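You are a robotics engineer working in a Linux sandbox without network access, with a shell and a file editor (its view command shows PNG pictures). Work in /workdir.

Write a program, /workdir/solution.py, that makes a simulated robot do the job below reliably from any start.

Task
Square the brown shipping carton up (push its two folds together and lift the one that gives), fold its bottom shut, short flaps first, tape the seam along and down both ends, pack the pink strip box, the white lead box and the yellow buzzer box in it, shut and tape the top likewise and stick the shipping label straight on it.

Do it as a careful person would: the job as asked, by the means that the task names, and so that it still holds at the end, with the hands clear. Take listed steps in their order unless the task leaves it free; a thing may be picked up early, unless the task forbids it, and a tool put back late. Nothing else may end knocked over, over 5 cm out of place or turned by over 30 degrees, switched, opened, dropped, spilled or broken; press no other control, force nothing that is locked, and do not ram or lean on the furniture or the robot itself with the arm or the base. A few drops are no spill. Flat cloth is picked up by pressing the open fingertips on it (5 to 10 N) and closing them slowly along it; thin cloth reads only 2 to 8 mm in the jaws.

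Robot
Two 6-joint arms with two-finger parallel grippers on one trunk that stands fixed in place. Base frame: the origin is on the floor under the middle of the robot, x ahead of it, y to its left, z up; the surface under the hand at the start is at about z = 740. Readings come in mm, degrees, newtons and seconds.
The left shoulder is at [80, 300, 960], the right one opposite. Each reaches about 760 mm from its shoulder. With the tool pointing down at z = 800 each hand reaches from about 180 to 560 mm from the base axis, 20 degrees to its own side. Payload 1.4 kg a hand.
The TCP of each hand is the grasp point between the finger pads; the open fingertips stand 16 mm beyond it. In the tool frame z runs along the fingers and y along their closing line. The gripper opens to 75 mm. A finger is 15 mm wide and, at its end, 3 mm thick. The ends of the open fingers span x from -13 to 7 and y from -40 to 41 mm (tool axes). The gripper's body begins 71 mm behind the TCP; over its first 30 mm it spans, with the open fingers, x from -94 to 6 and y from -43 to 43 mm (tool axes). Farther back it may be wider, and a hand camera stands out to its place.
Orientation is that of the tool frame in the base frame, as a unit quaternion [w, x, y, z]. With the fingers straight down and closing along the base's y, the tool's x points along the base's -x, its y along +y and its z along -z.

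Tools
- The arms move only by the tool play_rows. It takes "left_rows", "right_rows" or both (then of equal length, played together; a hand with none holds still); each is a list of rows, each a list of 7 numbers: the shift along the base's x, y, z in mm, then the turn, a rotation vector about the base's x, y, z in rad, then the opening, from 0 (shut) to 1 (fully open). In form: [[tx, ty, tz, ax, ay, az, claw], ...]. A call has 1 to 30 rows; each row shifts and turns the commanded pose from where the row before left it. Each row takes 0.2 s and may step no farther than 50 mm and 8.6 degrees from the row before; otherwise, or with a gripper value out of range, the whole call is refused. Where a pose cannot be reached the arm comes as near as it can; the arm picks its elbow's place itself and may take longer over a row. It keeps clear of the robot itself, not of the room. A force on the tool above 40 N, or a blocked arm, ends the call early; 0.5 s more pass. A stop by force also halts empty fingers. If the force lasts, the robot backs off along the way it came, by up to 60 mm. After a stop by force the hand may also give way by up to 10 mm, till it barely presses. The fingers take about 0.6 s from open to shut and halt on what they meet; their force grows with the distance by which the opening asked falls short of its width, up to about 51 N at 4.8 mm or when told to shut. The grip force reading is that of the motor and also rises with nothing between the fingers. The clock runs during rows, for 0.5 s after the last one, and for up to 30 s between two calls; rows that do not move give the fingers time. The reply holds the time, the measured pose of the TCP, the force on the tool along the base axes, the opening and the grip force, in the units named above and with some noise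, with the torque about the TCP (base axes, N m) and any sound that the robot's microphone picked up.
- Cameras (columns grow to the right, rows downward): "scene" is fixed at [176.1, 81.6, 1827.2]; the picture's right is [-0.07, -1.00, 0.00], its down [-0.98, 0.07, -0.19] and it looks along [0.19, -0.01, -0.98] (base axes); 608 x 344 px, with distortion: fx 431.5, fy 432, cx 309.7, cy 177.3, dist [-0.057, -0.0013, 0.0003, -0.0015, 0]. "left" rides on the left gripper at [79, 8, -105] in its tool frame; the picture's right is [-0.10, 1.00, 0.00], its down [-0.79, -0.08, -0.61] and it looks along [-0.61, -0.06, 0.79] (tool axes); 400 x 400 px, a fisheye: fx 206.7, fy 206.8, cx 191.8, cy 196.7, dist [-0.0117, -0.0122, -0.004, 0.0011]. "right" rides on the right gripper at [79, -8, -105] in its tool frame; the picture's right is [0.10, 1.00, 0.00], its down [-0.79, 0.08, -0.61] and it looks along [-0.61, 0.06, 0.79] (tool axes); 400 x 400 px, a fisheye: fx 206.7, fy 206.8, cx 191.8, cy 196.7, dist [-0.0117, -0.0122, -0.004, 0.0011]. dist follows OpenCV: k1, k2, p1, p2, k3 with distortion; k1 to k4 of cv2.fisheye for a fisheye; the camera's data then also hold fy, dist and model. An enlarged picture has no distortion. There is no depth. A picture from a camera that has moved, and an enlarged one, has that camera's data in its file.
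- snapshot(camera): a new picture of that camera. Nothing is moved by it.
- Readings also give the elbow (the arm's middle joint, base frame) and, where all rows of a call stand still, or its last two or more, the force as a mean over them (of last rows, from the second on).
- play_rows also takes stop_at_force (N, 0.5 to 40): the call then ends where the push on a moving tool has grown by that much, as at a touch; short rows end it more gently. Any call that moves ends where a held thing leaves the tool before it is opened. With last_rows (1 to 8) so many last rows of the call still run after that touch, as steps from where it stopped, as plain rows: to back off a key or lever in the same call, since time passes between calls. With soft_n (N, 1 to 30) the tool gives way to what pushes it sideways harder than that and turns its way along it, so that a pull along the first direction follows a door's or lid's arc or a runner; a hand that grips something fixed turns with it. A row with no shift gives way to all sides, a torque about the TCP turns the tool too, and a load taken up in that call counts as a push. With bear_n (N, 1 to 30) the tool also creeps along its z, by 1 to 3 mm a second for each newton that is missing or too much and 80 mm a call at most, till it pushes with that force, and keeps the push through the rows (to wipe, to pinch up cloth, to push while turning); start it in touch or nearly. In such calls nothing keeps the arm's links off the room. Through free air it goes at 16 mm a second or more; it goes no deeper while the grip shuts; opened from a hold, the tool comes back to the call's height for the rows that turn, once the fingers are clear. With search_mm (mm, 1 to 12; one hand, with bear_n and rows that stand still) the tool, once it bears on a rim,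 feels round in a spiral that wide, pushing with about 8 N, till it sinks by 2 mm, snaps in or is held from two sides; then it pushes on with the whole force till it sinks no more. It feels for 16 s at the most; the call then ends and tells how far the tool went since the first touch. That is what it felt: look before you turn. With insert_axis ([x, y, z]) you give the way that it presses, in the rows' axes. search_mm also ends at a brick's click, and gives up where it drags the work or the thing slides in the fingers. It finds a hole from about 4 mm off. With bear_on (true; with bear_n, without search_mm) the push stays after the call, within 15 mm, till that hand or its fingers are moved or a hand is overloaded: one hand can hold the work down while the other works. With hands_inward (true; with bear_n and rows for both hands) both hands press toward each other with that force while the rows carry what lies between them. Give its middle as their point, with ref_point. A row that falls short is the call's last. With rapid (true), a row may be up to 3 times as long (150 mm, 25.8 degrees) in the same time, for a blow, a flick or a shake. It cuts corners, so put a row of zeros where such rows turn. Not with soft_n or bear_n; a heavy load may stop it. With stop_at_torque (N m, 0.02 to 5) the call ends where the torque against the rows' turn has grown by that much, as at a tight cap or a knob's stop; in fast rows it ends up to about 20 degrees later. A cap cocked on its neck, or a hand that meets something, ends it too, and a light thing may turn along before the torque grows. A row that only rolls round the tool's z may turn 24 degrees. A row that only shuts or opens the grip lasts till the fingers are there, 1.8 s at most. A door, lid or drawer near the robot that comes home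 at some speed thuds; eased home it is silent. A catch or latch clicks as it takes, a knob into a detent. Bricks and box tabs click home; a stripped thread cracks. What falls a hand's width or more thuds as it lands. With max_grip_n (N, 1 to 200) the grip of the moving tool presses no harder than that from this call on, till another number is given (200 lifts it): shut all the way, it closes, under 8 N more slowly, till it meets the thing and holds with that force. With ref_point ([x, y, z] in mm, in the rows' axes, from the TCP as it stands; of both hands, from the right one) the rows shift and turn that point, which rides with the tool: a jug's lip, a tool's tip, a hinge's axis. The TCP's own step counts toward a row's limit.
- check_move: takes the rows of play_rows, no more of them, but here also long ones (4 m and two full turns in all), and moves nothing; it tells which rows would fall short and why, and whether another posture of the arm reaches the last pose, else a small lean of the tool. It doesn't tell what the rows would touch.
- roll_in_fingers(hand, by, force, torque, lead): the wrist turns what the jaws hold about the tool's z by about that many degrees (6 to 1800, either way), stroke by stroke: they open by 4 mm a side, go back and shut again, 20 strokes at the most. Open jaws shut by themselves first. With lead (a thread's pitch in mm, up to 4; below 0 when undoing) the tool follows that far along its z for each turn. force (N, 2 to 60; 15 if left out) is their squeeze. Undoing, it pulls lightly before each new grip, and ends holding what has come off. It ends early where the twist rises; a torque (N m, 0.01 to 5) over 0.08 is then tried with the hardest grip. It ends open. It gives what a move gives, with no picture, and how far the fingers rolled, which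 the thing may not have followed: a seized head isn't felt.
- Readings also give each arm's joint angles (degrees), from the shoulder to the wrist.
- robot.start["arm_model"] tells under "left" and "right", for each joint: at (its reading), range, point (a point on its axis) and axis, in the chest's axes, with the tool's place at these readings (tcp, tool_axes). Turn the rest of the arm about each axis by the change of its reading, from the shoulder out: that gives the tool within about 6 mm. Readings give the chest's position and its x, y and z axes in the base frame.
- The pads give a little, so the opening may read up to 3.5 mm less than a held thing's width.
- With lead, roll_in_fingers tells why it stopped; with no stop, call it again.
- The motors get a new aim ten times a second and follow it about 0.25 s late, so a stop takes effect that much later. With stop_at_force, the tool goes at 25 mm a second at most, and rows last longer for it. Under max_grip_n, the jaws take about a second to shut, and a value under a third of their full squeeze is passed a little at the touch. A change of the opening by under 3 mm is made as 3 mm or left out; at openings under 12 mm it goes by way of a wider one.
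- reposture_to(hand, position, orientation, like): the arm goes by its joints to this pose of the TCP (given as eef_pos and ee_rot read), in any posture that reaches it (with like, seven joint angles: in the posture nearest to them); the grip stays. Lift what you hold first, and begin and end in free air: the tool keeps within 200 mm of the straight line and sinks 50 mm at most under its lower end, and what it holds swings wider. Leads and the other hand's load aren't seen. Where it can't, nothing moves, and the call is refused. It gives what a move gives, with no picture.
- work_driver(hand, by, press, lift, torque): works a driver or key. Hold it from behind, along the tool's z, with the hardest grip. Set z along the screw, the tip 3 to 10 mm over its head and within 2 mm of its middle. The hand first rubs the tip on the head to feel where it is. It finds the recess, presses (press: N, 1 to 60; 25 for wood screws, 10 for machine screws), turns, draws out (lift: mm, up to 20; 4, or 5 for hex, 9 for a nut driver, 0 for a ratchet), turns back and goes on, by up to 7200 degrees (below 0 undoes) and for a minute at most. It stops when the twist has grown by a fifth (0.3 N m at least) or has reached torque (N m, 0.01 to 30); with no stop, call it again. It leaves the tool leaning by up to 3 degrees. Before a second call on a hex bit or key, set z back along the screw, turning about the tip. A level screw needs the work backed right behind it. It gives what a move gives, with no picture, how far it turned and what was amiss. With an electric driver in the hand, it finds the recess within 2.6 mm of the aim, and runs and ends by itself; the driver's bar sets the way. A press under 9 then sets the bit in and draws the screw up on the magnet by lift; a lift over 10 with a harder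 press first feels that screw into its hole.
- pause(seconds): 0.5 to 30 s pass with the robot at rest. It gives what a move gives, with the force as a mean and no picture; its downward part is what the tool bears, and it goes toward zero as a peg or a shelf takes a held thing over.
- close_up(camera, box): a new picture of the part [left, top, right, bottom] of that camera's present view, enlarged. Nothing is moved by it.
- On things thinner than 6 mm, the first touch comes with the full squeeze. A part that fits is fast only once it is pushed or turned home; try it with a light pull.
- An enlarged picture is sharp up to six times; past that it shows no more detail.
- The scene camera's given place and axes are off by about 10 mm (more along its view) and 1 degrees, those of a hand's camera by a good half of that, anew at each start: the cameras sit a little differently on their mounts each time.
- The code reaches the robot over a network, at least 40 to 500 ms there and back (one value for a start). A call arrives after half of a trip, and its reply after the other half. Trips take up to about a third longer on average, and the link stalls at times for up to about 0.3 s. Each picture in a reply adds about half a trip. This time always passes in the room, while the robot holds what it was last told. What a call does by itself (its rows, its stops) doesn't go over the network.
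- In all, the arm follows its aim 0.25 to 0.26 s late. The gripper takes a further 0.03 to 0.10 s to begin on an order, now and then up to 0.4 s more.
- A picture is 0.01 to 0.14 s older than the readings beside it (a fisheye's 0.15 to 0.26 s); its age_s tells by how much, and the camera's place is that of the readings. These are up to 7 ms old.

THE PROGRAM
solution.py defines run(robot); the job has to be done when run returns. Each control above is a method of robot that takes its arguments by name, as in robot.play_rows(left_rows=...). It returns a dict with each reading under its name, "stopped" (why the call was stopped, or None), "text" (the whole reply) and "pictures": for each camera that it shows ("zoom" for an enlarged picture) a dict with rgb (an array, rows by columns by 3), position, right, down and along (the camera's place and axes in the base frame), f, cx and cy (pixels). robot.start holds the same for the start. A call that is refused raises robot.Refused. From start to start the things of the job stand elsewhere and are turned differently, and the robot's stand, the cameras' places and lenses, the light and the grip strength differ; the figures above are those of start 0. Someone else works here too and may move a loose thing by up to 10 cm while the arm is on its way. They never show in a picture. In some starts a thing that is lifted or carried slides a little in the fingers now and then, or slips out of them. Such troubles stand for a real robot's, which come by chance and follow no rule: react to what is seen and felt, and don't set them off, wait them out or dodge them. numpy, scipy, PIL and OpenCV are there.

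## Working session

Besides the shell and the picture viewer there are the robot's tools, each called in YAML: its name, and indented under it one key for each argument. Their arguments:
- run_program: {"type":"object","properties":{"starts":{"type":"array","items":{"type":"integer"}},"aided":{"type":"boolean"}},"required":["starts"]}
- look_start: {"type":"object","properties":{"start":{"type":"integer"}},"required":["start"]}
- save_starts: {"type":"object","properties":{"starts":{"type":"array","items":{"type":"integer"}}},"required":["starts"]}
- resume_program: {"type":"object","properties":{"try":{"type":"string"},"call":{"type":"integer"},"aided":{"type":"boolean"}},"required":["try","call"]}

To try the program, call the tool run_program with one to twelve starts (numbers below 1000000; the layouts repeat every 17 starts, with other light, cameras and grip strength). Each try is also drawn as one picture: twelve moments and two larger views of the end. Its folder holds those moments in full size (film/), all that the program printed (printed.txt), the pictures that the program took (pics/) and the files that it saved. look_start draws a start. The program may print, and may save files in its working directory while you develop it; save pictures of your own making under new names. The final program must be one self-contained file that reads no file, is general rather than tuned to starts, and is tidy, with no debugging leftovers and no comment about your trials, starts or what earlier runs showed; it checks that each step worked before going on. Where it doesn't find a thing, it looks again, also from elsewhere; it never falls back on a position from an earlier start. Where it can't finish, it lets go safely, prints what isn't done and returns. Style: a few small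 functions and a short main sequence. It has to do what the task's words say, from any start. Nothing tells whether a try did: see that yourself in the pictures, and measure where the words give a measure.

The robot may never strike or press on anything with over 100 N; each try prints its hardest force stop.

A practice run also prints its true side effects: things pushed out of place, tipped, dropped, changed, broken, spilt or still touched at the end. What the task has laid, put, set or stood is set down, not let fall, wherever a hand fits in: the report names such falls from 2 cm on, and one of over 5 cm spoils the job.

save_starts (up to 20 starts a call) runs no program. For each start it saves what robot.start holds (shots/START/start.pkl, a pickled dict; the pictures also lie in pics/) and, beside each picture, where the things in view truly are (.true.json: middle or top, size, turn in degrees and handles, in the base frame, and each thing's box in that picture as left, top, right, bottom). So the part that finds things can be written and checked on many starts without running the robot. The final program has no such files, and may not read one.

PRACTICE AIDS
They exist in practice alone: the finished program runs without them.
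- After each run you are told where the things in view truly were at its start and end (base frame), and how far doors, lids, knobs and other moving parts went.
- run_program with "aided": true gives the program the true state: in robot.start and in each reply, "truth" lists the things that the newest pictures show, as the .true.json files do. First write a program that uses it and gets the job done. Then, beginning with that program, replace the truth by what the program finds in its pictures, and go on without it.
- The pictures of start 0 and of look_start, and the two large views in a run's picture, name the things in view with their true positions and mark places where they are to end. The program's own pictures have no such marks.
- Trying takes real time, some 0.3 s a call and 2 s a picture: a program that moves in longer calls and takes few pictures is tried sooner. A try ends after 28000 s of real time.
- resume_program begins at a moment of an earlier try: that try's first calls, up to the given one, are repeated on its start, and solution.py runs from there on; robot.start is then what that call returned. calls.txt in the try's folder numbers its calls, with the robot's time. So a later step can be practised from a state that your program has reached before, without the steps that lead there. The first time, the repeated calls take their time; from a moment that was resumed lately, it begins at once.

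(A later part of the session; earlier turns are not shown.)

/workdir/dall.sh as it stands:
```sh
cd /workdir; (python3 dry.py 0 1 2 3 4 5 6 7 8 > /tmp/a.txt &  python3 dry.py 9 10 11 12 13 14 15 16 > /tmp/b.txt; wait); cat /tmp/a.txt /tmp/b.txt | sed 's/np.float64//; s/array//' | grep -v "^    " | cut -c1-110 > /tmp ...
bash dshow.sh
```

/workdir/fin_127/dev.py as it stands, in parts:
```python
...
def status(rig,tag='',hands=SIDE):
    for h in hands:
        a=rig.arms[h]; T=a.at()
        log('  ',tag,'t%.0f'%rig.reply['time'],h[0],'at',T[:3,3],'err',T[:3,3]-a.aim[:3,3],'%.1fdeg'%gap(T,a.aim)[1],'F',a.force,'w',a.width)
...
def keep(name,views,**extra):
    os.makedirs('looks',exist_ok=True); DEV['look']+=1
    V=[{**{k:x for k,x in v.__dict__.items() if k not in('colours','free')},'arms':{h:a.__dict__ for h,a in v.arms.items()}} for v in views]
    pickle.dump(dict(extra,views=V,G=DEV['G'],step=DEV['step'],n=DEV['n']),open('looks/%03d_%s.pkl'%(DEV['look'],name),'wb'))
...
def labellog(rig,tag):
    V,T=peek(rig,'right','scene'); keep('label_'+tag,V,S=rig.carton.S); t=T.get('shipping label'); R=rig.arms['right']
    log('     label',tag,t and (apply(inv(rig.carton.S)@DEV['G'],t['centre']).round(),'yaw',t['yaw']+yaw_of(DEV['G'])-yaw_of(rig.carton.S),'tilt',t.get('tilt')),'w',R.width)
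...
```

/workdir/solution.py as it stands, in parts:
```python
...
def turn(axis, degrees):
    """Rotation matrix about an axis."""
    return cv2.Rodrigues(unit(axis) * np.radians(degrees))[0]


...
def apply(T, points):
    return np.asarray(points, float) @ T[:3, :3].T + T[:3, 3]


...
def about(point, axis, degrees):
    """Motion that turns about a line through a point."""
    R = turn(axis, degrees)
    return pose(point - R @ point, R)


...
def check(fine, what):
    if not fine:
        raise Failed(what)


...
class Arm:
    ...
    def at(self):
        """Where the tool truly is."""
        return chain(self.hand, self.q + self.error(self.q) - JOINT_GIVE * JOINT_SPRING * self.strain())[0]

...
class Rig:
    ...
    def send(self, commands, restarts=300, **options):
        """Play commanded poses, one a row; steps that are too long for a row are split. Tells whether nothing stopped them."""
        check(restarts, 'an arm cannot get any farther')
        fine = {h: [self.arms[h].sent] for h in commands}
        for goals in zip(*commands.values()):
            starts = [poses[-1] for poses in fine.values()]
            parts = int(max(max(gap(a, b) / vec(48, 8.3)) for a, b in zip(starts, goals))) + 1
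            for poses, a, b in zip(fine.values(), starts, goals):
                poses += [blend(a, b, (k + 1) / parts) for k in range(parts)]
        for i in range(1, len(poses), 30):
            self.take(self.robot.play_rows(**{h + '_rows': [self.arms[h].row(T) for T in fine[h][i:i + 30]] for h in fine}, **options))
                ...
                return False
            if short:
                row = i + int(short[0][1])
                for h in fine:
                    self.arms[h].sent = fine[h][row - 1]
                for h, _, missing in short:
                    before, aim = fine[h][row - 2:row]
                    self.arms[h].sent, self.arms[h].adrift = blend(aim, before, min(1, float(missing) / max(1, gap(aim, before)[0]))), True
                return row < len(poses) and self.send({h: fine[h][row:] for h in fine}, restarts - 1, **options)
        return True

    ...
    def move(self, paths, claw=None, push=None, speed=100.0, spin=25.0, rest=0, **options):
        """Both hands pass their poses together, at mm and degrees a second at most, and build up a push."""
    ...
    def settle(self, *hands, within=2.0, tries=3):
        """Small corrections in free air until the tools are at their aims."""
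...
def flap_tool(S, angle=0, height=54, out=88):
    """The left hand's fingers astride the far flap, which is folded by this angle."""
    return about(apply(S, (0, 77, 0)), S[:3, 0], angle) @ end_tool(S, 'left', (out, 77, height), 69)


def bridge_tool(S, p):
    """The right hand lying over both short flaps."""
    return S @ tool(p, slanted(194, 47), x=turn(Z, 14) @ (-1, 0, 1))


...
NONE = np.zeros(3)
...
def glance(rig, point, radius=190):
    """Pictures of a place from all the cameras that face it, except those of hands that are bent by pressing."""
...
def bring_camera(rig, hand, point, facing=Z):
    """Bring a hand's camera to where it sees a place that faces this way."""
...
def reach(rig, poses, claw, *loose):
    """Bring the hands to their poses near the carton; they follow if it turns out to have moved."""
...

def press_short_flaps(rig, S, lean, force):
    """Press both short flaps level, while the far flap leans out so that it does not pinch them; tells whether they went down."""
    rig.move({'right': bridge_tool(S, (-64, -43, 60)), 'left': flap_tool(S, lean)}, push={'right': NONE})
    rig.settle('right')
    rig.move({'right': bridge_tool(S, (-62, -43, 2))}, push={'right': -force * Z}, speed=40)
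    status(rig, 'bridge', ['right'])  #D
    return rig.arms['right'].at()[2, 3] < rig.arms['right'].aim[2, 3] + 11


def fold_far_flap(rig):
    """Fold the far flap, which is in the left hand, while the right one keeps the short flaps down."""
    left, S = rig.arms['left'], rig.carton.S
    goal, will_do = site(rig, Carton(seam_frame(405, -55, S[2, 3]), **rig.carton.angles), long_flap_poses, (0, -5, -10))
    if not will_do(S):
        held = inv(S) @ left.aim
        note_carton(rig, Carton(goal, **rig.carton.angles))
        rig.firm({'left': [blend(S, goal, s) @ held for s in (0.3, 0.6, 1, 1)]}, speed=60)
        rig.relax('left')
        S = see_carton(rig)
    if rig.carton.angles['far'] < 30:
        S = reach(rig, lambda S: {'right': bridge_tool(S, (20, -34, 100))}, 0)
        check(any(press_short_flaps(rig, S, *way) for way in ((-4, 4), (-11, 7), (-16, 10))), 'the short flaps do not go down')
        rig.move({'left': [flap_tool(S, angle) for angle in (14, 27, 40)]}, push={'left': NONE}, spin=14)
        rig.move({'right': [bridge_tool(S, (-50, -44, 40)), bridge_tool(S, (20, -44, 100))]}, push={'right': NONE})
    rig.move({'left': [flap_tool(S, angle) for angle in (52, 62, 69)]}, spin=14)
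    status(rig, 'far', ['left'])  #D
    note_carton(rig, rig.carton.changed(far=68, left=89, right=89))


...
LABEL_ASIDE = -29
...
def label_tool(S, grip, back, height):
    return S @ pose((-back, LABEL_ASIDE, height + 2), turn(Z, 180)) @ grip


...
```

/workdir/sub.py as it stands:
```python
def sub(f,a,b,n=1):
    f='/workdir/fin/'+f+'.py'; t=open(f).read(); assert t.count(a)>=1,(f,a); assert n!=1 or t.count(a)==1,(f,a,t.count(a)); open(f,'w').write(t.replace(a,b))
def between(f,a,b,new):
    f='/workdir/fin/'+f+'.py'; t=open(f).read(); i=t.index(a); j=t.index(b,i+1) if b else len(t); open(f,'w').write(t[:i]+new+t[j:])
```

```bash
cd /workdir && cat fin/world.py fin/things.py
```

```text
from hands import *
from cal import *
from track import *

PARK = (12, -18, 105, 65, 0, 0)
LOOKS = [(15, 12, 163, -62, -64, -85), (-61, 25, 145, -74, 38, -85), (-25, 51, 45, 62, -22, -107), (-64, 22, 72, 76, 36, -89),
         (-36, 17, 99, 49, -1, -27), (-14, 16, 100, 39, 0, 0), (-61, 54, 58, 75, 41, -16), (-28, 39, 46, 72, 8, 88),
         (-58, 26, 69, 77, 10, 103), (-64, -2, 160, -52, 44, 72), (5, 15, 158, -73, -58, 92), (21, -15, 135, 29, -60, 107),
         (9, -1, 120, 46, 1, 17)]
UNKNOWN_ROOM = {'things': (pose((0, 0, TABLE)), (2000, 2000, 78)), 'wall': (pose((0, 990, 1000)), (2000, 500, 1000)),
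                'leaflet': (pose((510, 0, TABLE), turn(Y, 30)) @ pose((200, 0, 150)), (200, 420, 170))}
BULK = {'flat': ((0, 0, 0), FLAT), 'gun': ((0, 0, 0), vec(307, 125, 58)), 'label': ((13, 0, -38), vec(142, 118, 78)),
        **{name: ((0, 0, 0), size) for name, size in BOXES.items()}}
NONE = np.zeros(3)
FAIR_FIT = 0.06


def go_to_posture(rig, hand, q=PARK):
    side = SIDE[hand]
    rig.travel(hand, chain(hand, vec(*q) * (side, 1, 1, 1, side, side))[0], 1, speed=220, spin=40)


def close_up(rig, point, radius):
    """The scene camera's enlarged picture of a place, in a list that is empty if it does not see the place."""
    middle, size = rig.scene.project(point), vec(*rig.scene.rgb.shape[1::-1])
    half = size / size[1] * radius * scale_at(rig.scene, point)
    low, high = (middle - half).clip(0, size), (middle + half).clip(0, size)
    return [rig.look('scene', np.r_[low, high])] if (high - low > half).all() else []


def glance(rig, point, radius=190):
    """Pictures of a place from all the cameras that face it, except those of hands that are bent by pressing."""
    views = close_up(rig, point, radius)
    for hand, arm in rig.arms.items():
        sight = apply(inv(arm.at()), point) - (79, 0, -105)
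        if unit(sight) @ (-0.61, 0, 0.79) > 0.5 and np.linalg.norm(sight) < 560 and np.linalg.norm(arm.push) < 10 and not arm.adrift:
            views.append(rig.look(hand))
    return views


def look_round(rig, hands, postures=LOOKS):
    views = []
    for hand in hands:
        for q in postures:
            go_to_posture(rig, hand, q)
            views.append(rig.look(hand))
        go_to_posture(rig, hand)
    return views


def remember(rig, name, T):
    shift, size = BULK[name]
    rig.things[name], rig.blocks[name] = T, (T @ pose(shift), size / 2)
    return T


def free_hands(rig):
    return [hand for hand, arm in rig.arms.items() if not arm.held and not arm.push.any() and (arm.claw > 0 or arm.width < 1)]


def bring_camera(rig, hand, point, facing=Z):
    """Bring a hand's camera to where it sees a place that faces this way."""
    def viewpoint(way):
        sight = slanted(*way[:2])
        R = axes(sight, x=turn(sight, way[2]) @ -Z) @ turn(Y, 18)
        return pose(point - way[3] * sight - R @ (79, 0, -105), R)
    ways = itertools.product(range(-180, 180, 20), (15, 35, 50, 62), (0, -40, 40, -80, 80), (230, 280, 340))
    way, value = choose(ways, lambda w: 25 * (1 + slanted(*w[:2]) @ facing) + 0.02 * w[3], lambda w: ease(rig, hand, [viewpoint(w)], solid(rig), 75))
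    log('camera', hand, way, '%.0f %.2f' % (value, -slanted(*way[:2]) @ facing))  #D
    if value > 0:
        rig.travel(hand, viewpoint(way), 1)


def searches(rig, near, radius):
    """Pictures for finding a thing, ever more thoroughly, each with the pose round which to search."""
    if near is not None:
        yield glance(rig, near[:3, 3], radius), near
        for hand in sorted(free_hands(rig), key=lambda hand: -SIDE[hand] * near[1, 3])[:1]:
            bring_camera(rig, hand, near[:3, 3])
            yield glance(rig, near[:3, 3], radius + 110), near
    views = look_round(rig, free_hands(rig), LOOKS[2:9]) + [rig.look('scene')]
    yield views, near
    yield views, None


def locate(rig, name):
    """Look at a thing again; if it is not where it was, look for it from elsewhere."""
    for views, near in searches(rig, rig.things.get(name), 200 if name in ('flat', 'gun') else 130):
        T = FINDERS[name](rig, views, near)
        noted(rig, name, views, T)  #D
        if T is not None:
            return remember(rig, name, T)
    raise Failed('cannot find the ' + name)


def survey(rig):
    """Look round with all cameras, calibrate the robot by what they see, and find the room and the things."""
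    rig.blocks = dict(UNKNOWN_ROOM)
    for hand in SIDE:
        go_to_posture(rig, hand)
    rig.scene = rig.look('scene')
    views = [rig.scene]
    for place in ((740, 100, 880), (740, -100, 880), (390, 30, 745), (560, -380, 800), (450, 300, 770)):
        views += close_up(rig, vec(*place), 150)
    views += look_round(rig, SIDE)
    marks = calibrate(rig, [view for view in views if view.camera == 'scene' or np.abs(view.arms[view.camera].strain()).max() < 1.5])
    for arm in rig.arms.values():
        arm.aim = arm.at()
    rig.edge, rig.wall = find_table(views)
    rig.blocks = {'wall': (pose((0, rig.wall + 500, 1000)), (2000, 500, 1000)), 'leaflet': find_leaflet(marks)}
    for name, find in FINDERS.items():
        T = find(rig, views, None)
        if T is not None:
            remember(rig, name, T)
    align(rig, views, dict(rig.things))  #D
    for name in FINDERS.keys() - rig.things.keys():
        locate(rig, name)
    rig.last_seen = flat_carton(rig.things.pop('flat'))
    note_carton(rig, rig.last_seen)
    del rig.blocks['flat']


def note_carton(rig, carton):
    rig.carton, rig.blocks['carton'] = carton, carton.block()
    return carton.S


def see_carton(rig, *loose, **angles):
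    """Measure where the carton is, and those of its angles that may have changed."""
    guess = rig.carton.changed(**angles)
    note_carton(rig, guess)
    views = glance(rig, guess.block()[0][:3, 3])
    carton, fit = track(views, guess, loose)
    tracked(rig, views, guess, loose, carton, fit)  #D
    if fit <= FAIR_FIT and len(views) > 1:
        carton, fit = track(views[:1], guess, loose)
        tracked(rig, views[:1], guess, loose, carton, fit)  #D
        fit -= 0.2
    check(fit > FAIR_FIT, 'the carton is not as it should be')
    rig.last_seen = carton
    return note_carton(rig, carton)


def find_carton(rig):
    """Search for the carton, which may be as it was last seen, as it was meant to be, or flat."""
    for views, near in searches(rig, rig.carton.block()[0], 260):
        flat = find_flat(rig, views, None) if near is None and rig.last_seen.lies() else None
        guesses = [rig.carton, rig.last_seen] if flat is None else [flat_carton(flat)]
        loose = [('walls',) if guess.lies() else FLAPS + ('walls',) * (guess.angles['other'] == 0) for guess in guesses]
        carton, fit = max((track(views, *way) for way in zip(guesses, loose)), key=lambda found: found[1])
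        tracked(rig, views, guesses[0], loose[0], carton, fit)  #D
        if fit > 2 * FAIR_FIT:
            rig.last_seen = carton
            return note_carton(rig, carton)
    raise Failed('cannot find the carton')


def solid(rig, *skip):
    return FIXED + [block for name, block in rig.blocks.items() if name not in skip]


def ease(rig, hand, poses, blocks, width=30, held=()):
    """The least of the degrees that the joints keep from their ends and of the millimetres that the hand keeps from blocks."""
    least = np.inf
    for T in poses:
        least = min(least, rig.arms[hand].comfort(T))
        if least > -5:
            spheres = balls(hand, joints_for(hand, T)[0], width, held)
            least = min(least, clearance(spheres, blocks[1:]) + 6, clearance(spheres[4:], blocks[:1]) + 6)
    return least


def choose(options, cost, worth, enough=10):
    """The option whose worth, counted up to what is enough, most exceeds its cost; and that worth."""
    best = (-np.inf, None, None)
    for option in sorted(options, key=cost):
        if enough - cost(option) <= best[0]:
            break
        value = min(enough, worth(option))
        best = max(best, (value - cost(option), option, value), key=lambda b: b[0])
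    return best[1:]


def site(rig, usual, poses, swivels=(0,), further=lambda S, blocks: np.inf):
    """The place near the usual one at which a carton stands free and the hands best take their poses; and a test for places that will do."""
    blocks = solid(rig, 'carton', *BOXES)

    def worth(S):
        rim = np.vstack([a + (np.roll(a, 1, 0) - a) * s for a in Carton(S, **usual.angles).corners() for s in (0, 0.5)])
        room = min(clearance(np.c_[rim, np.zeros(len(rim))], blocks[1:]) - 4, rim[:, 0].mean() - rig.edge - 70, further(S, blocks))
        room = room if usual.lies() else min(room, rim[:, 0].min() - rig.edge + 38)
        return room if room < -15 else min(room, *(ease(rig, hand, own, blocks) for hand, own in poses(S).items()))
    changes = itertools.product(range(-80, 61, 10), range(-80, 61, 20), swivels)
    change, value = choose(changes, lambda c: 0.05 * np.linalg.norm(vec(*c) * (1, 1, 2)), lambda c: worth(slid(usual.S, c)))
    log('site', change, 'worth %.0f' % value)  #D
    goal = slid(usual.S, change)
    return goal, lambda S: (gap(S, goal) < vec(9, 3)).all() or (gap(S, goal) < vec(32, 9)).all() and worth(S) > value - 6


def reach(rig, poses, claw, *loose):
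    """Bring the hands to their poses near the carton; they follow if it turns out to have moved."""
    for _ in range(4):
        S = rig.carton.S
        for hand, T in poses(S).items():
            rig.travel(hand, T, claw[hand] if isinstance(claw, dict) else claw)
        rig.settle(*poses(S))
        if (gap(S, see_carton(rig, *loose)) < vec(14, 7)).all():
            return rig.carton.S
    raise Failed('the carton does not stay in place')


def reach_thing(rig, hand, name, hover, claw):
    """Bring a hand to its pose near a thing and look again; gives the thing's pose, or None if it has moved."""
    T = rig.things[name]
    rig.travel(hand, T @ hover, claw)
    rig.settle(hand)
    seen = locate(rig, name)
    if name in BOXES and seen[:3, 0] @ T[:3, 0] < 0:
        seen = remember(rig, name, slid(seen, (0, 0, 180)))
    return seen if (gap(T, seen) < vec(14, 10)).all() else None


def lift(rig, *hands, by=45 * Z):
    """Take hands off their work; one that is far out leans as it rises, so that it stays within reach."""
    def raised(arm, lean):
        T = shifted(arm.aim, by)
        return about(T[:3, 3], np.cross(T[:3, 3] - arm_base(arm.hand), Z), lean * by[2]) @ T
    leans = {hand: choose((0, 0.07, 0.14, 0.2), lambda lean: 15 * lean, lambda lean: rig.arms[hand].comfort(raised(rig.arms[hand], lean)), 5)[0] for hand in hands}
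    rig.relax(*hands)
    rig.move({hand: raised(rig.arms[hand], leans[hand]) for hand in hands}, push=dict.fromkeys(hands, NONE))


def arrived(rig, hand):
    """Whether a hand that went down got to its aim, rather than onto something."""
    arm = rig.arms[hand]
    off = arm.at()[:3, 3] - arm.aim[:3, 3]
    log('    arrived', off)  #D
    return off[2] < 7 and np.hypot(*off[:2]) < 9
from see import *

BOXES = {'yellow': vec(80, 54, 34), 'pink': vec(115, 52, 36), 'white': vec(105, 55, 38)}
LABEL, LABEL_HEIGHT = vec(114, 76, 0), 75
FLAT = vec(374, 255, 10)
SOLID = {'grey': 1, 'pink': 1, 'lemon': 1, 'green': -1, 'card': -0.4}
BOX_LABEL = {'grey': 1.5, 'lemon': -2, 'pink': -2, 'tape': -2, 'red': -2}
BOX_HUES = {'pink': {'rose': 5, 'lemon': -4, 'red': -5}, 'yellow': {'lemon': 4, 'rose': -4}, 'white': {'white': 1.2, 'rose': -5, 'lemon': -4, 'card': -1}}
CARD = {'card': 1, 'tape': 0.6, 'green': -1, 'grey': -0.5, 'pink': -0.2, 'yellow': -0.5, 'red': -0.5}
ROLL = {'red': 1, 'tape': 1, 'pink': 0.5, 'green': -1, 'grey': -0.6, 'card': -0.3}
RED = {'red': 1, 'pink': 0.3, 'tape': -1, 'green': -1, 'grey': -0.6, 'card': -1, 'yellow': -1}
PAPER = {'white': 2, 'grey': -1, 'green': -1, 'card': -1}
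GUN_PARTS = np.array([[(37 + 36.5 * np.cos(a), 10.5 + 36.5 * np.sin(a), 24) for a in np.arange(32) * np.pi / 16], block(vec(126, 17.5, 26), (-86, -17, 0))])


def area(height, near, edge, reach=170, step=4.0):
    """A level grid round a pose, or over the whole table, which begins at x = edge."""
    if near is None:
        return lattice(pose((edge + 340, -70, TABLE + height)), (380, 720), step)
    return lattice(pose((*near[:2, 3], TABLE + height)), (reach, reach), step)


def find_table(views):
    """The x of the table's near edge and the y of its left edge."""
    grid = lattice(pose((450, 0, TABLE)), (450, 950), 5)
    green = cv2.morphologyEx((overhead(views, {'green': 1}, grid) > 0.5).astype(np.uint8), cv2.MORPH_OPEN, np.ones((7, 7)))
    spots = grid[green > 0]
    return np.percentile(spots[np.abs(spots[:, 1]) < 300, 0], 0.5), np.percentile(spots[spots[:, 0] < 550, 1], 99.5)


def find_leaflet(marks):
    """The block behind the leaflet's printed face."""
    spots = marks[(marks[:, 2] > TABLE + 90) & (marks[:, 2] < TABLE + 290) & (marks[:, 0] > 480)]
    for most in (60, 25, 10, 5):
        plane = np.linalg.lstsq(np.c_[spots[:, 1:] - (0, TABLE), np.ones(len(spots))], spots[:, 0], rcond=None)[0]
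        spots = spots[np.abs(np.c_[spots[:, 1:] - (0, TABLE), np.ones(len(spots))] @ plane - spots[:, 0]) < most]
    y = np.percentile(spots[:, 1], (1, 99)).mean()
    foot = pose((plane[2] + plane[0] * y, y, TABLE), turn(Z, -np.degrees(np.arctan(plane[0]))) @ turn(Y, np.degrees(np.arctan(plane[1]))))
    return foot @ pose((100, 0, 130)), vec(100, 235, 180)


def find_box(rig, views, near, name):
    """A box that lies on the table, or on another box."""
    size, others = BOXES[name], {other: B for other, B in rig.things.items() if other in BOXES.keys() - {name}}

    def within(grid, names):
        return np.any([(np.abs(apply(inv(T), grid)) - half < 12).all(-1) for other, (T, half) in rig.blocks.items() if other in names], 0)

    def search(grid, barred):
        layers = [(overhead(views, SOLID, grid), oblong(size, 16), 85), (overhead(views, BOX_HUES[name], grid), oblong(size + 8), 75),
                  (overhead(views, BOX_LABEL, grid), oblong(size - 24), 60), (np.float32(-3 * barred), oblong((9, 9)), 4)]
        return best_place(grid, layers, range(0, 180, 12))
    grid = area(size[2], near, rig.edge)
    found = [search(grid, within(grid, rig.blocks.keys() - {name, 'carton'}))]
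    for other in others.keys() & rig.blocks.keys():
        grid = area(BOXES[other][2] + size[2], others[other], rig.edge, 130)
        found.append(search(grid, 0.15 + ~within(grid - size[2] * Z, [other])))
    T, score = max(found, key=lambda place: place[1])
    log('   ', name, 'score', *['%.2f' % f[1] for f in found])  #D
    if score > 2.9:
        return fit_outline(views, shifted(T, -size[2] / 2 * Z), [block(size)], {**SOLID, 'grey': 1 if name == 'white' else 0},
                           others=[apply(B, CUBE * BOXES[other] / 2) for other, B in others.items() if B[2, 3] > T[2, 3] - 35])


def find_flat(rig, views, near):
    """The flat carton's middle, with x from its short panel to its printed one."""
    grid = area(FLAT[2], near, rig.edge - 60, 330)
    T, score = best_place(grid, [(overhead(views, CARD, grid), oblong(FLAT, 20), 250)], range(0, 180, 6))
    log('    flat score %.2f' % score)  #D
    if score > 0.8:
        T = fit_outline(views, shifted(T, -FLAT[2] / 2 * Z), tiles(FLAT, (7, 5, 1)), CARD)
        if near is not None:
            return slid(T, (0, 0, 180 * (T[:3, 0] @ near[:3, 0] < 0)))
        ink = 0
        for view in best_views(views, T[:3, 3], 10):
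            strip = lattice(shifted(T, 7 * Z), (150, 28), 1.5)
            dark = cv2.morphologyEx(resample(view, view.rgb[..., 1], strip), cv2.MORPH_BLACKHAT, np.ones((9, 9)))
            seen = cv2.erode(resample(view, view.free * (colours(view)['card'] > 0.3), strip), np.ones((5, 5)))
            ink += seen[:, -60:].mean() * seen[:, :60].mean() * ((dark * seen)[:, -60:].mean() - (dark * seen)[:, :60].mean())
        log('    ink %.1f' % ink)  #D
        return slid(T, (0, 0, 180 * (ink < 0)))


def find_gun(rig, views, near):
    grid = area(45, near, rig.edge - 60, 260)
    layers = [(overhead(views, ROLL, grid), oblong((96, 96), 18, (36, 8)), 130), (overhead(views, {'red': 1}, grid), oblong((120, 28), 0, (-90, -17)), 160)]
    T, score = best_place(grid, layers, range(0, 360, 8))
    log('    gun score %.2f' % score)  #D
    if score > 1.0:
        return fit_outline(views, shifted(T, -16 * Z), GUN_PARTS, RED)


def held_gun(view, G):
    """The pose of the gun in the hand, by its red disc; a disc that has sunk far shows that the gun has sagged about the fingers."""
    middle, score = GUN_PARTS[0].mean(0), outline_score([view], {**RED, 'pink': 1}, G[:3, 3], [])
    x = climb(lambda x: score(apply(G @ pose(x), GUN_PARTS[:1])), vec(3, 3, 5))
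    return G @ pose(x * (1, 0, 1)) @ about(middle, Y, 1 + 0.55 * max(0, -x[2] - 4.5))


def covered(views, weights, T, size):
    """How much of a level oblong shows these colours."""
    return overhead(views, weights, lattice(T, size[:2] / 2 - 6, 4)).mean()


def tape_contrast(view, F, half):
    """Along a face of the carton, how much more orange or shiny its middle is than its sides; nan where it is not seen."""
    colours(view)
    grid = lattice(F, (half, 48), 4)
    seen = resample(view, view.free, grid) * (units(view.T[:3, 3] - grid) @ F[:3, 2] > 0.3)
    logs = 100 * np.log(resample(view, cv2.GaussianBlur(view.rgb.astype(np.float32), (0, 0), 1), grid) + 2)
    more = np.median(logs[9:16], 0) - np.median(np.r_[logs[:4], logs[-4:]], 0)
    return np.where(seen.min(0) > 0.9, np.maximum(np.abs(more[:, 0] - more[:, 2]), more.mean(1) - 3), np.nan)


def bare_lengths(views, S):
    """The millimetres without tape down the left end, along the seam and down the right end of the opening S."""
    faces = [(S @ pose((-114, 0, -20), turn(Y, -90)), 14), (S @ pose(3 * Z), 102), (S @ pose((114, 0, -20), turn(Y, 90)), 14)]
    lengths = []
    for F, half in faces:
        contrast = np.array([tape_contrast(view, F, half) for view in views])
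        near = np.isfinite(contrast[[view.camera != 'scene' for view in views]]).any(0)
        lengths.append(4 * (near & ~(contrast > 11).any(0)).sum())
    return lengths


def label_on(views, S):
    """The label's pose in the frame S of the carton's top, or None."""
    grid = lattice(pose(S[:3, 3] + 3 * Z), (190, 190), 3)
    top = (np.abs(apply(inv(S), grid)[..., :2]) < (125, 90)).all(-1)
    T, score = best_place(grid, [(overhead(views, {'white': 1}, grid) * top, oblong(LABEL, 12), 85)], range(0, 180, 3))
    log('    label on top %.2f' % score)  #D
    return inv(S) @ T if score > 0.3 else None


def find_label(rig, views, near):
    """The label's middle, with x from its free end into the feeder."""
    grid = area(LABEL_HEIGHT, near, rig.edge)
    feeder = overhead(views, {'grey': 2, 'white': -2}, grid)
    T, score = best_place(grid, [(overhead(views, PAPER, grid), oblong(LABEL, 14), 85), (feeder, oblong((118, 118), 0, (25, 0)), 110)], range(0, 360, 8))
    log('    label score %.2f' % score)  #D
    if score > 1.5:
        return fit_outline(views, T, [block(LABEL)], PAPER, (10, 10, 6, 4))


FINDERS = {'flat': find_flat, 'gun': find_gun, 'label': find_label, **{name: partial(find_box, name=name) for name in BOXES}}
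```

```bash
cd /workdir && cat lk.py | head -30; sed -n 1,97p fin/dev.py | cut -c1-240; grep -h "label over\|label end" runs/130_start*/log.txt runs/129_start85/log.txt | sed 's/np.float64//;s/array//' | cut -c1-90 | paste - - | cut -c1-180
```

```text
# lk.py run n1 n2 ... [cams] : montage of kept looks
import sys,glob,pickle,cv2,numpy as np
d=glob.glob('/workdir/runs/%s*'%sys.argv[1])[0]; cams=[a for a in sys.argv[2:] if a.isalpha()]; cams=cams[0] if cams else 'slr'; H=int(__import__('os').environ.get('H',300))
rows=[]
for a in sys.argv[2:]:
    if a.isalpha(): continue
    s=pickle.load(open(glob.glob(d+'/looks/%03d_*'%int(a))[0],'rb'))
    ims=[cv2.resize(v['rgb'],None,fx=H/v['rgb'].shape[0],fy=H/v['rgb'].shape[0],interpolation=cv2.INTER_AREA if H<v['rgb'].shape[0] else cv2.INTER_CUBIC) for v in s['views'] if v['camera'][0] in cams]
    if ims: im=np.ascontiguousarray(np.hstack(ims)); cv2.putText(im,a,(4,18),0,0.6,(255,255,0),2); rows.append(im)
W=1300; lines=[[]]
for r in rows:
    if sum(x.shape[1] for x in lines[-1])+r.shape[1]>W and lines[-1]: lines.append([])
    lines[-1].append(r)
lines=[np.hstack(l) for l in lines]; W=max(l.shape[1] for l in lines)
cv2.imwrite('/workdir/pics/m.png',np.vstack([np.pad(l,((0,0),(0,W-l.shape[1]),(0,0))) for l in lines])[...,::-1])
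import pickle, os, time, traceback, sys
np.set_printoptions(precision=1,suppress=True,linewidth=200)
_logf=open('log.txt','w'); _trf=open('trace.txt','w'); DEV={'n':0,'G':np.eye(4),'look':0,'step':''}
def log(*a): print(*a,file=_logf,flush=True)
def status(rig,tag='',hands=SIDE):
    for h in hands:
        a=rig.arms[h]; T=a.at()
        log('  ',tag,'t%.0f'%rig.reply['time'],h[0],'at',T[:3,3],'err',T[:3,3]-a.aim[:3,3],'%.1fdeg'%gap(T,a.aim)[1],'F',a.force,'w',a.width)
class Counted:
    def __init__(s,robot): s.__dict__.update(_r=robot,start=robot.start,Refused=robot.Refused)
    def __getattr__(s,k):
        f=getattr(s._r,k)
        def g(**a):
            if k=='play_rows' and FILM and not a.pop('whole',0):
                n=len(a.get('left_rows') or a['right_rows'])
                for i in range(0,n,FILM):
                    r=g(whole=1,**{q:x[i:i+FILM] if q.endswith('rows') else x for q,x in a.items()}); spy(RIG[0],r)
                    if r['stopped']: break
                return r
            DEV['n']+=1; r=f(**a)
            if k in('play_rows','pause') and RIG:
                w=sys._getframe(1); st=[]
                while w: st.append('%s:%d'%(w.f_code.co_name,w.f_lineno)); w=w.f_back
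                print(DEV['n'],'t%.1f'%r['time'],len(a.get('left_rows') or a.get('right_rows') or []),'<'.join(x.split(':')[0] for x in st[1:4]),*['| %s q %s trail %s F %s w %.1f g %.0f'%(h[0],read_joints(r,h),joints_for(h,RIG[0].arms[h].se
            for l in r['text'].split('\n'):
                if 'hear' in l and 'rip' not in l: log('     HEARD',l[:100])
            return r
        return g
RIG=[]
def spy(rig,r=None,tag=''):
    rig.moved=False
    for a in rig.arms.values(): a.read(r or rig.reply)
    V=close_up(rig,vec(380,0,840),260)+[rig.look(h) for h in SIDE if h[0] in SPY]; T=truths(V); c=rig.carton and true_carton(T,rig.carton,DEV['G']); keep('spy',V)
    P=[apply(inv(under(c) if abs(c.S[2,1])>0.7 else c.S),apply(a.at(),a.point)).round() if c else a.at()[:3,3].round() for a in rig.arms.values()]
    log('     spy',tag,DEV['look'],c and show(c),'L',P[0],rig.arms['left'].force.round(),'R',P[1],rig.arms['right'].force.round())
def truths(views): return {t['name'].replace('brown shipping carton','c').strip():t for v in views for t in v.truth or []}
def true_things(T):
    o={k.split()[0]:pose(t['centre'],turn(Z,t['yaw'])) for k,t in T.items() if 'box' in k}
    if 'c inside' in T: t=T['c inside']; R=turn(Z,t['yaw']); o['flat']=pose(vec(*t['top'][:2],745)+44.5*R[:,1]+77*R[:,0],R)
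    if 'red tape gun' in T: t=T['red tape gun']; o['gun']=pose(t['centre'],turn(Z,t['yaw']))
    if 'shipping label' in T: t=T['shipping label']; o['label']=pose(t['centre'],turn(Z,t['yaw']+90))
    return o
def yaw_of(T): return np.degrees(np.arctan2(T[1,0],T[0,0]))
def miss(k,F,T):
    p=180 if k in BOXES else 360
    return '%s %s'%(k,None) if F is None else '%s %s %.0f'%(k,F[:2,3].round(),yaw_of(F))+('' if T is None else ' err %s %.1f'%(F[:2,3]-(DEV['G']@T)[:2,3],(yaw_of(F)-yaw_of(DEV['G']@T)+p/2)%p-p/2))
def keep(name,views,**extra):
    os.makedirs('looks',exist_ok=True); DEV['look']+=1
    V=[{**{k:x for k,x in v.__dict__.items() if k not in('colours','free')},'arms':{h:a.__dict__ for h,a in v.arms.items()}} for v in views]
    pickle.dump(dict(extra,views=V,G=DEV['G'],step=DEV['step'],n=DEV['n']),open('looks/%03d_%s.pkl'%(DEV['look'],name),'wb'))
def align(rig,views,F):
    keep('survey',views); T=true_things(truths(views)); ks=[k for k in F if F[k] is not None and k in T and gap(F[k],T[k])[0]<60]
    if len(ks)>2:
        A=np.array([F[k][:3,3] for k in ks]); B=np.array([T[k][:3,3] for k in ks]); a,b=A.mean(0),B.mean(0)
        R=turn(Z,np.degrees(np.arctan2(np.cross(B-b,A-a)[:,2].sum(),((A-a)*(B-b))[:,:2].sum()))); DEV['G']=pose((a-R@b)*(1,1,0),R)
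    log('edge %.0f wall %.0f'%(rig.edge,rig.wall),'|'.join(miss(k,F[k],T.get(k)) for k in F))
def noted(rig,name,views,F):
    log('   #%d'%(DEV['look']+1),'t%.0f'%rig.reply['time'],miss(name,F,true_things(truths(views)).get(name)),[v.camera[0] for v in views]); keep(name,views,found=F,near=rig.things.get(name),thing=name)
def cparts(th):
    c,s=np.cos(np.radians(th)),np.sin(np.radians(th)); P={}
    for n,p,h in (('front',(-75*c,-75*s-2),50.5),('back',(75*c,75*s+2),50.5),('left',(-110-2*s,2*c),46.5),('right',(110+2*s,-2*c),46.5)):
        P['c %s wall'%n if n!='front' else 'c']=('centre',vec(p[0],0,p[1]))
        P['c %s bottom flap'%n]=('pivot',vec(p[0],-h,p[1])); P['c %s top flap'%n]=('pivot',vec(p[0],h,p[1]))
    return P
def true_carton(T,guess,G):
    top=guess.angles['other']>45; last=DEV.setdefault('angles',{})
    last.update({k:t['now'] for k,t in T.items() if 'now' in t})
    th=next((T[k]['now'] if k!='c back wall' else 180-T[k]['now'] for k in ('c left wall','c right wall','c back wall') if k in T),last.get('th',2)); last['th']=th
    P=cparts(th); ks=[k for k in P if k in T]
    if len(ks)<3: return None
    A=[P[k][1] for k in ks]; B=[vec(*T[k][P[k][0]]) for k in ks]; a,b=np.mean(A,0),np.mean(B,0)
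    A=[p-a for p in A]; B=[p-b for p in B]
    for k in ks:
        if 'flap' in k and k.split()[1] in('front','back'):
            A.append(X*60*(1 if k in('c back bottom flap','c front top flap') else -1)); B.append(60*vec(*T[k]['axis']))
    R=Rotation.align_vectors(np.array(B),np.array(A))[0].as_matrix(); K=G@pose(b-R@a,R)
    sx=1 if K[:3,0]@guess.S[:3,0]>0 else -1; z=Y*(1 if top else -1); y=np.cross(z,X*sx)
    S=K@pose(z*50.5,np.column_stack([X*sx,y,z])); e='top' if top else 'bottom'
    names=dict(far='back' if y[2]>0 else 'front',near='front' if y[2]>0 else 'back',right='right' if sx>0 else 'left',left='left' if sx>0 else 'right')
    c=Carton(S,walls=180-th if top else th,other=guess.angles['other'],**{k:last.get('c %s %s flap'%(n,e),0) for k,n in names.items()})
    c.legs=[last.get('c %s %s flap'%(n,'bottom' if top else 'top'),0) for n in names.values()]; return c
def show(c): return '%s yaw %.1f tip %.0f '%(c.S[:3,3],yaw_of(c.S)+90,np.degrees(np.arccos(min(1,max(abs(c.S[2,2]),abs(c.S[2,1]))))))+' '.join('%s=%.0f'%(k[0],a) for k,a in c.angles.items() if k!='other')
def tracked(rig,views,guess,loose,c,fit):
    T=truths(views); true=true_carton(T,c,DEV['G']); tag='   #%d t%.0f %s'%(DEV['look']+1,rig.reply['time'],''.join(v.camera[0] for v in views))
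    keep('carton',views,guess=(guess.S,guess.angles),loose=loose,true=true and (true.S,true.angles,true.legs),blocks=dict(rig.blocks),found=(c.S,c.angles))
    log(tag,show(c),'fit %.2f'%fit,'| off' if true else '',*([c.S[:2,3]-true.S[:2,3],'%.1f'%(yaw_of(c.S)-yaw_of(true.S)),' '.join('%s%+.0f'%(k[0],a-true.angles[k]) for k,a in c.angles.items() if abs(a-true.angles[k])>4),'tip %s'%show(true).
def peek(rig,*cams):
    r=[rig.look(c) for c in cams]; return r,truths(r)
def gunlog(rig,S,tag):
    R=rig.arms['right']; s=''
    if tag in('ready','first half','down'):
        V,T=peek(rig,'right','scene'); keep('gun_held',V,grip=R.hold,S=S); g=T.get('red tape gun')
        if g: s='grip off %s'%apply(inv(R.at()@inv(R.hold)),apply(DEV['G'],g['centre']))
    log('    ',tag,'roller',apply(inv(S),apply(R.at(),R.point)),'F',S[:3,:3].T@R.force,'w',R.width,s)
def boxlog(rig):
    V,T=peek(rig,'left'); keep('packed',V,S=rig.carton.S)
    log('     boxes',*['%s %s %.0f tilt %s'%(k[:5],apply(inv(rig.carton.S)@DEV['G'],t['centre']).round(),t['yaw'],t.get('tilt')) for k,t in T.items() if 'box' in k])
     label over (([-18., -19.,  79.]), 'yaw', (86.26994053718923), 'tilt', 49) w 0.3	     label end (([ -5., -25.,   2.]), 'yaw', (81.26994053718923), 'tilt', 0) w 75.0
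     label over (([-14., -27.,  81.]), 'yaw', (90.07842314754267), 'tilt', 44) w 0.2	     label end (([ -3., -30.,   2.]), 'yaw', (87.07842314754267), 'tilt', 0) w 74.5
     label over (([-17., -35.,  77.]), 'yaw', (89.3969287893965), 'tilt', 45) w 0.0	     label end (([ -6., -34.,   2.]), 'yaw', (90.3969287893965), 'tilt', 0) w 74.7
     label over (([-10., -29.,  70.]), 'yaw', (88.42786897512373), 'tilt', 52) w 0.0	     label end (([ -3., -27.,   2.]), 'yaw', (89.42786897512373), 'tilt', 0) w 75.0
     label over (([-15., -28.,  83.]), 'yaw', (88.50280666559136), 'tilt', 45) w 0.0	     label end (([ -2., -32.,   2.]), 'yaw', (90.50280666559136), 'tilt', 0) w 74.9
     label over (([-23., -29.,  82.]), 'yaw', (90.20515034142353), 'tilt', 44) w 0.0	     label end (([ -7., -33.,   2.]), 'yaw', (91.20515034142353), 'tilt', 0) w 75.0
     label over (([-14., -30.,  82.]), 'yaw', (86.94151485476402), 'tilt', 45) w 0.0	     label end (([ -2., -21.,   3.]), 'yaw', (87.94151485476402), 'tilt', 0) w 74.9
     label over (([-13., -27.,  78.]), 'yaw', (84.07069232486823), 'tilt', 51) w 0.0	     label end (([ -5., -23.,   3.]), 'yaw', (84.07069232486823), 'tilt', 0) w 75.0
     label over (([ -8., -26.,  74.]), 'yaw', (88.5674087799982), 'tilt', 58) w 0.4	     label end (([ -3., -27.,   2.]), 'yaw', (89.5674087799982), 'tilt', 0) w 74.5
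     label over (([-17., -21.,  82.]), 'yaw', (88.82073769942279), 'tilt', 44) w 0.4	     label end (([ -4., -27.,   2.]), 'yaw', (87.82073769942279), 'tilt', 0) w 74.9
     label over (([-16., -29.,  79.]), 'yaw', (88.55738252748291), 'tilt', 45) w 0.0	     label end (([ -2., -27.,   2.]), 'yaw', (88.55738252748291), 'tilt', 0) w 75.0
     label over (([-19., -27.,  84.]), 'yaw', (90.55811395699082), 'tilt', 43) w 2.4	     label end (([ -7., -43.,   2.]), 'yaw', (92.55811395699082), 'tilt', 0) w 75.0
```

```bash
cd /workdir && python3 - <<'E'
from sub import *
between('fold','def press_short_flaps','def fold_far_flap','''def press_short_flaps(rig, S, lean, force):
    """Press both short flaps level, while the far flap leans out so that it does not pinch them; tells whether they went down."""
    edge = turn(Y, min(rig.carton.angles['left'], 62)) @ (0, 0, 77)
    rig.move({'right': [bridge_tool(S, (x, -43, max(60, edge[2] + 16))) for x in (-25, edge[0] - 132)], 'left': flap_tool(S, lean)}, push={'right': NONE})
    rig.settle('right')
    rig.move({'right': bridge_tool(S, (-62, -43, 2))}, push={'right': -force * Z}, speed=40)
    status(rig, 'bridge', ['right'])  #D
    above = rig.arms['right'].at()[2, 3] - rig.arms['right'].aim[2, 3]
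    if above < -17:
        rig.move({'right': bridge_tool(S, (-22, -43, 12))}, push={'right': NONE})
    return -17 <= above < 11


''')
sub('rig',"return row < len(poses) and self.send({h: fine[h][row:] for h in fine}, restarts - 1, **options)","return row < len(poses) and self.send({h: fine[h][row:] for h in fine}, restarts - 5, **options)")
sub('rig',"check(restarts, 'an arm","check(restarts > 0, 'an arm")
E
bash d.sh 1 99 130_start102 11
cat >> solution.py <<'E'

def lay_label(rig):
    right = rig.arms['right']
    grip = right.hold
    S = reach(rig, lambda S: {'right': label_tool(S, grip, 23, 112)}, None)
    def note(tag):
        labellog(rig, tag); keep('lab', glance(rig, S[:3, 3]), S=S, grip=grip)
    bring_camera(rig, 'left', apply(S, (-10, LABEL_ASIDE, 20)))
    note('over')
    way = ((23, 85), (15, 60), (5, 35), (0, 15), (0, 6))
    for back, height in way:
        rig.move({'right': label_tool(S, grip, back, height)}, speed=40)
        rig.settle('right')
        note('h%d' % height)
    S2 = about(apply(S, (-45, LABEL_ASIDE, 0)), Z, 8) @ S
    rig.move({'right': label_tool(S2, grip, 0, 6)}, speed=20); rig.settle('right'); note('turned about far end')
    S2 = about(apply(S, (0, LABEL_ASIDE, 0)), Z, 8) @ S
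    rig.move({'right': label_tool(S2, grip, 0, 6)}, speed=20); rig.settle('right'); note('turned about middle')
    rig.move({'right': [label_tool(S2, grip, *w) for w in way[::-1] + ((23, 112),)]}, speed=40); note('up again')
    for back, height in way:
        rig.move({'right': label_tool(S2, grip, back, height)}, speed=40)
        rig.settle('right')
    note('down again')
    raise SystemExit
E
sed -n 112,117p fin/dev.py | cut -c1-250
```

```text
resume at call 886
            if first<=k<=LAST:
                DEV['step']='%02d_%s'%(k,step.__name__); log('== %d %s call %d t%.0f'%(k,step.__name__,DEV['n'],rig.reply['time'])); pickle.dump(pack_state(rig),open('ck%02d.pkl'%k,'wb')); attempt(rig,step)
        log('DONE t%.0f'%rig.reply['time']); pickle.dump(pack_state(rig),open('ck%02d.pkl'%(min(LAST,len(STEPS))+1),'wb')); log('call',DEV['n'])
    except Failed as e: log('FAILED',e,'call',DEV['n'])
    except Exception: log('CRASH',traceback.format_exc()[-900:])
run=run_dev
```

resume_program:
  try: "130_start102"
  call: 886
  aided: true

```text
start 102: the program ran to its end; ended at 1610 s after 642 calls; force stops 0; side effects: ship label is still touched; picture: runs/131_start102/film.png
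truly, at the start (base frame, mm): pink strip box middle [420.0, 270.0, 758.0], turned 171.0 degrees; brown shipping carton inside top [348.0, 84.0, 818.0], turned -87.0 degrees; white lead box middle [317.0, 406.0, 759.0], turned -175.0 degrees; yellow buzzer box middle [477.0, 471.0, 757.0], turned 65.0 degrees; shipping label middle [613.0, -229.0, 815.0], turned -101.0 degrees; brown shipping carton back bottom flap middle [311.0, -68.0, 751.0], turned to 0.0 degrees (shut 90.0, open 0.0); brown shipping carton front bottom flap middle [303.0, 81.0, 742.0], turned to 0.0 degrees (shut 90.0, open 0.0); brown shipping carton left bottom flap middle [306.0, 117.0, 748.0], turned to 0.0 degrees (shut 90.0, open 0.0); brown shipping carton back wall middle [400.0, -64.0, 751.0], turned to 178.0 degrees (shut 90.0, open 0.0); brown shipping carton left wall middle [390.0, 121.0, 748.0], turned to 2.0 degrees (shut 90.0, open 0.0); brown shipping carton back top flap middle [489.0, -59.0, 751.0], turned to 0.0 degrees (shut 90.0, open 0.0); brown shipping carton front top flap middle [481.0, 91.0, 742.0], turned to 0.0 degrees (shut 90.0, open 0.0); brown shipping carton left top flap middle [475.0, 126.0, 748.0], turned to 0.0 degrees (shut 90.0, open 0.0)
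truly, at the end (base frame, mm): brown shipping carton middle [487.0, 24.0, 792.0], turned -95.0 degrees; shipping label middle [422.0, 6.0, 1001.0], turned -12.0 degrees; red tape gun middle [543.0, -391.0, 769.0], turned -10.0 degrees; label feeder middle [638.0, -234.0, 777.0], turned -101.0 degrees; brown shipping carton right top flap middle [403.0, -46.0, 839.0], turned to 89.7 degrees (shut 90.0, open 0.0); brown shipping carton back top flap middle [372.0, 27.0, 843.0], turned to 90.0 degrees (shut 90.0, open 0.0); brown shipping carton front top flap middle [449.0, 27.0, 843.0], turned to 90.0 degrees (shut 90.0, open 0.0); brown shipping carton right wall middle [401.0, -84.0, 792.0], turned to 87.4 degrees (shut 90.0, open 0.0); brown shipping carton left top flap middle [418.0, 100.0, 839.0], turned to 89.7 degrees (shut 90.0, open 0.0); brown shipping carton back wall middle [334.0, 30.0, 792.0], turned to 92.6 degrees (shut 90.0, open 0.0); brown shipping carton left wall middle [420.0, 139.0, 792.0], turned to 87.4 degrees (shut 90.0, open 0.0); leaflet middle [710.0, 144.0, 873.0], turned -80.0 degrees
truly, parts that move: brown shipping carton back bottom flap turns from 90 (shut) to 0 (open) degrees: 0 at the start, -7.7 to 90.3 on the way, 90 at the end; brown shipping carton front bottom flap turns from 90 (shut) to 0 (open) degrees: 0 at the start, -1.5 to 90.3 on the way, 90 at the end; brown shipping carton left bottom flap turns from 90 (shut) to 0 (open) degrees: 0 at the start, 0 to 123 on the way, 89.7 at the end; brown shipping carton back wall turns from 90 (shut) to 0 (open) degrees: 178 at the start, 63.4 to 178 on the way, 92.6 at the end; brown shipping carton left wall turns from 90 (shut) to 0 (open) degrees: 2 at the start, 2 to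 116.6 on the way, 87.4 at the end; brown shipping carton back top flap turns from 90 (shut) to 0 (open) degrees: 0 at the start, -2.6 to 90.3 on the way, 90 at the end; brown shipping carton front top flap turns from 90 (shut) to 0 (open) degrees: 0 at the start, -7.7 to 90.3 on the way, 90 at the end; brown shipping carton left top flap turns from 90 (shut) to 0 (open) degrees: 0 at the start, -0.6 to 126.4 on the way, 89.7 at the end
```

```bash
cd /workdir && sed 's/np.float64//;s/array//' runs/131_start102/log.txt | cut -c1-150 | grep -v "^STOP  " | head -50; ls runs/131_start102/looks | tr '\n' ' '
```

```text
== 11 stick_label call 886 t1066
label grip (40, 38) 0.859149306011048
site (0, 0, -10) worth 10
shy 1
   #78 t1075 slr [ 374.7 -164.4  843. ] yaw 36.6 tip 0 w=92 n=90 f=90 l=89 r=89 fit 0.32 | off [-0.6  1.4] -0.7  tip 0
   slid t1086 l at [479.2 128.  822.9] err [-3.1  7.8 -2.8] 1.8deg F [1.9 8.4 5.1] w 56.7
   slid t1086 r at [329.1 -89.  827.1] err [ 12.7 -12.1  -2. ] 4.9deg F [-0.6 -9.4  6.6] w 56.7
STOP stopped in row 3 (right hand): the held thing left the tool; the commanded pose is now the measured one [] []
   #79 t1090 slr [411.4  10.4 843. ] yaw -7.7 tip 0 w=92 n=90 f=90 l=89 r=89 fit 0.32 | off [-0.6  0.7] -0.3  tip 0
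    label score 2.53
   #80 t1103 label [ 601. -253.] -13 err [-2.1  1.7] 0.1 ['s', 'r']
     label up (([238., 176.,  60.]), 'yaw', (-2.827737913479041), 'tilt', 42) w 0.3
   #82 t1119 slr [411.9  10.3 843. ] yaw -7.1 tip 0 w=92 n=90 f=90 l=89 r=89 fit 0.44 | off [-0.1  0.5] 0.2  tip 0
camera left (-100, 15, 40, 230) 10 0.97
     label over (([-12., -19.,  80.]), 'yaw', (88.62483642478927), 'tilt', 50) w 0.3
     label h85 (([-13., -18.,  56.]), 'yaw', (88.62483642478927), 'tilt', 50) w 0.3
     label h60 (([-14., -24.,  40.]), 'yaw', (88.62483642478927), 'tilt', 37) w 0.3
     label h35 (([ -6., -28.,  29.]), 'yaw', (88.62483642478927), 'tilt', 28) w 0.3
     label h15 (([ -2., -31.,  21.]), 'yaw', (87.62483642478927), 'tilt', 24) w 0.3
     label h6 (([ -2., -30.,  21.]), 'yaw', (86.62483642478927), 'tilt', 23) w 0.3
     label turned about far end (([ -6., -27.,  20.]), 'yaw', (92.62483642478925), 'tilt', 21) w 0.3
     label turned about middle (([ -6., -28.,  20.]), 'yaw', (93.62483642478925), 'tilt', 24) w 0.3
UNREACHABLE right [387.8 -17.9 967.3] (([ 24.7,  58.4,  34.2,  97.8,  49.2, -13.7]), (-9.838531426058907))
MISHAP the right hand cannot reach its place call 1003 
   #99 t1168 slr [412.2  11.3 843. ] yaw -6.8 tip 0 w=92 n=91 f=93 l=82 r=75 fit 0.45 | off [0.2 1.2] 0.5 l-8 r-15 tip 0
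    gun score 0.74
   #100 t1168 gun None ['s']
camera left (-80, 62, 80, 280) 10 0.47
TIGHT left -38.29649066711451 [ 461.7 -288.2  848.7]
STOP stopped in row 30 (right hand): the arm was blocked (forearm on the other arm); the commanded pose is now the measured one [] []
    gun score 0.84
   #101 t1179 gun None ['s', 'l']
    gun score 1.09
   #102 t1216 gun [ 528. -415.] -13 err [ 2.4 -1.4] -0.5 ['l', 'l', 'l', 'l', 'l', 'l', 'l', 's']
   #103 t1222 slr [411.8  10.6 843. ] yaw -6.9 tip 0 w=92 n=91 f=93 l=82 r=75 fit 0.44 | off [-0.4  0.5] 0.4 l-8 r-15 tip 0
camera left (-100, 15, 40, 230) 10 0.97
     label over (([-12., -18.,  83.]), 'yaw', (90.4005265146031), 'tilt', 50) w 0.3
     label h85 (([-13., -17.,  55.]), 'yaw', (89.4005265146031), 'tilt', 50) w 0.3
     label h60 (([-13., -22.,  40.]), 'yaw', (90.4005265146031), 'tilt', 37) w 0.3
     label h35 (([ -6., -29.,  28.]), 'yaw', (90.4005265146031), 'tilt', 27) w 0.3
     label h15 (([ -4., -33.,  21.]), 'yaw', (88.40052651460311), 'tilt', 23) w 0.3
     label h6 (([ -4., -32.,  20.]), 'yaw', (87.40052651460311), 'tilt', 22) w 0.3
     label turned about far end (([ -8., -30.,  20.]), 'yaw', (95.4005265146031), 'tilt', 22) w 0.3
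     label turned about middle (([ -8., -31.,  21.]), 'yaw', (96.4005265146031), 'tilt', 25) w 0.3
UNREACHABLE right [387.7 -17.8 967.3] (([ 24.8,  58.9,  33.3,  98.5,  49.1, -14. ]), (-10.45451138972804))
MISHAP the right hand cannot reach its place call 1126 
   #120 t1276 slr [411.7  11.6 843. ] yaw -6.8 tip 0 w=92 n=91 f=93 l=82 r=75 fit 0.46 | off [-0.4  1.5] 0.5 l-8 r-15 tip 0
    gun score 0.63
   #121 t1276 gun None ['s']
camera left (-80, 62, 80, 280) 10 0.47
078_carton.pkl 079_carton.pkl 080_label.pkl 081_label_up.pkl 082_carton.pkl 083_label_over.pkl 084_lab.pkl 085_label_h85.pkl 086_lab.pkl 087_label_h60.pkl 088_lab.pkl 089_label_h35.pkl 090_lab.pkl 091_label_h15.pkl 092_lab.pkl 093_label_h6.pkl 094_lab.pkl 095_label_turned about far end.pkl 096_lab.pkl 097_label_turned about middle.pkl 098_lab.pkl 099_carton.pkl 100_gun.pkl 101_gun.pkl 102_gun.pkl 103_carton.pkl 104_label_over.pkl 105_lab.pkl 106_label_h85.pkl 107_lab.pkl 108_label_h60.pkl 109_lab.pkl 110_label_h35.pkl 111_lab.pkl 112_label_h15.pkl 113_lab.pkl 114_label_h6.pkl 115_lab.pkl 116_label_turned about far end.pkl 117_lab.pkl 118_label_turned about middle.pkl 119_lab.pkl 120_carton.pkl 121_gun.pkl 122_gun.pkl 123_carton.pkl 124_carton.pkl 125_gun.pkl 126_gun.pkl 127_carton.pkl 
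```

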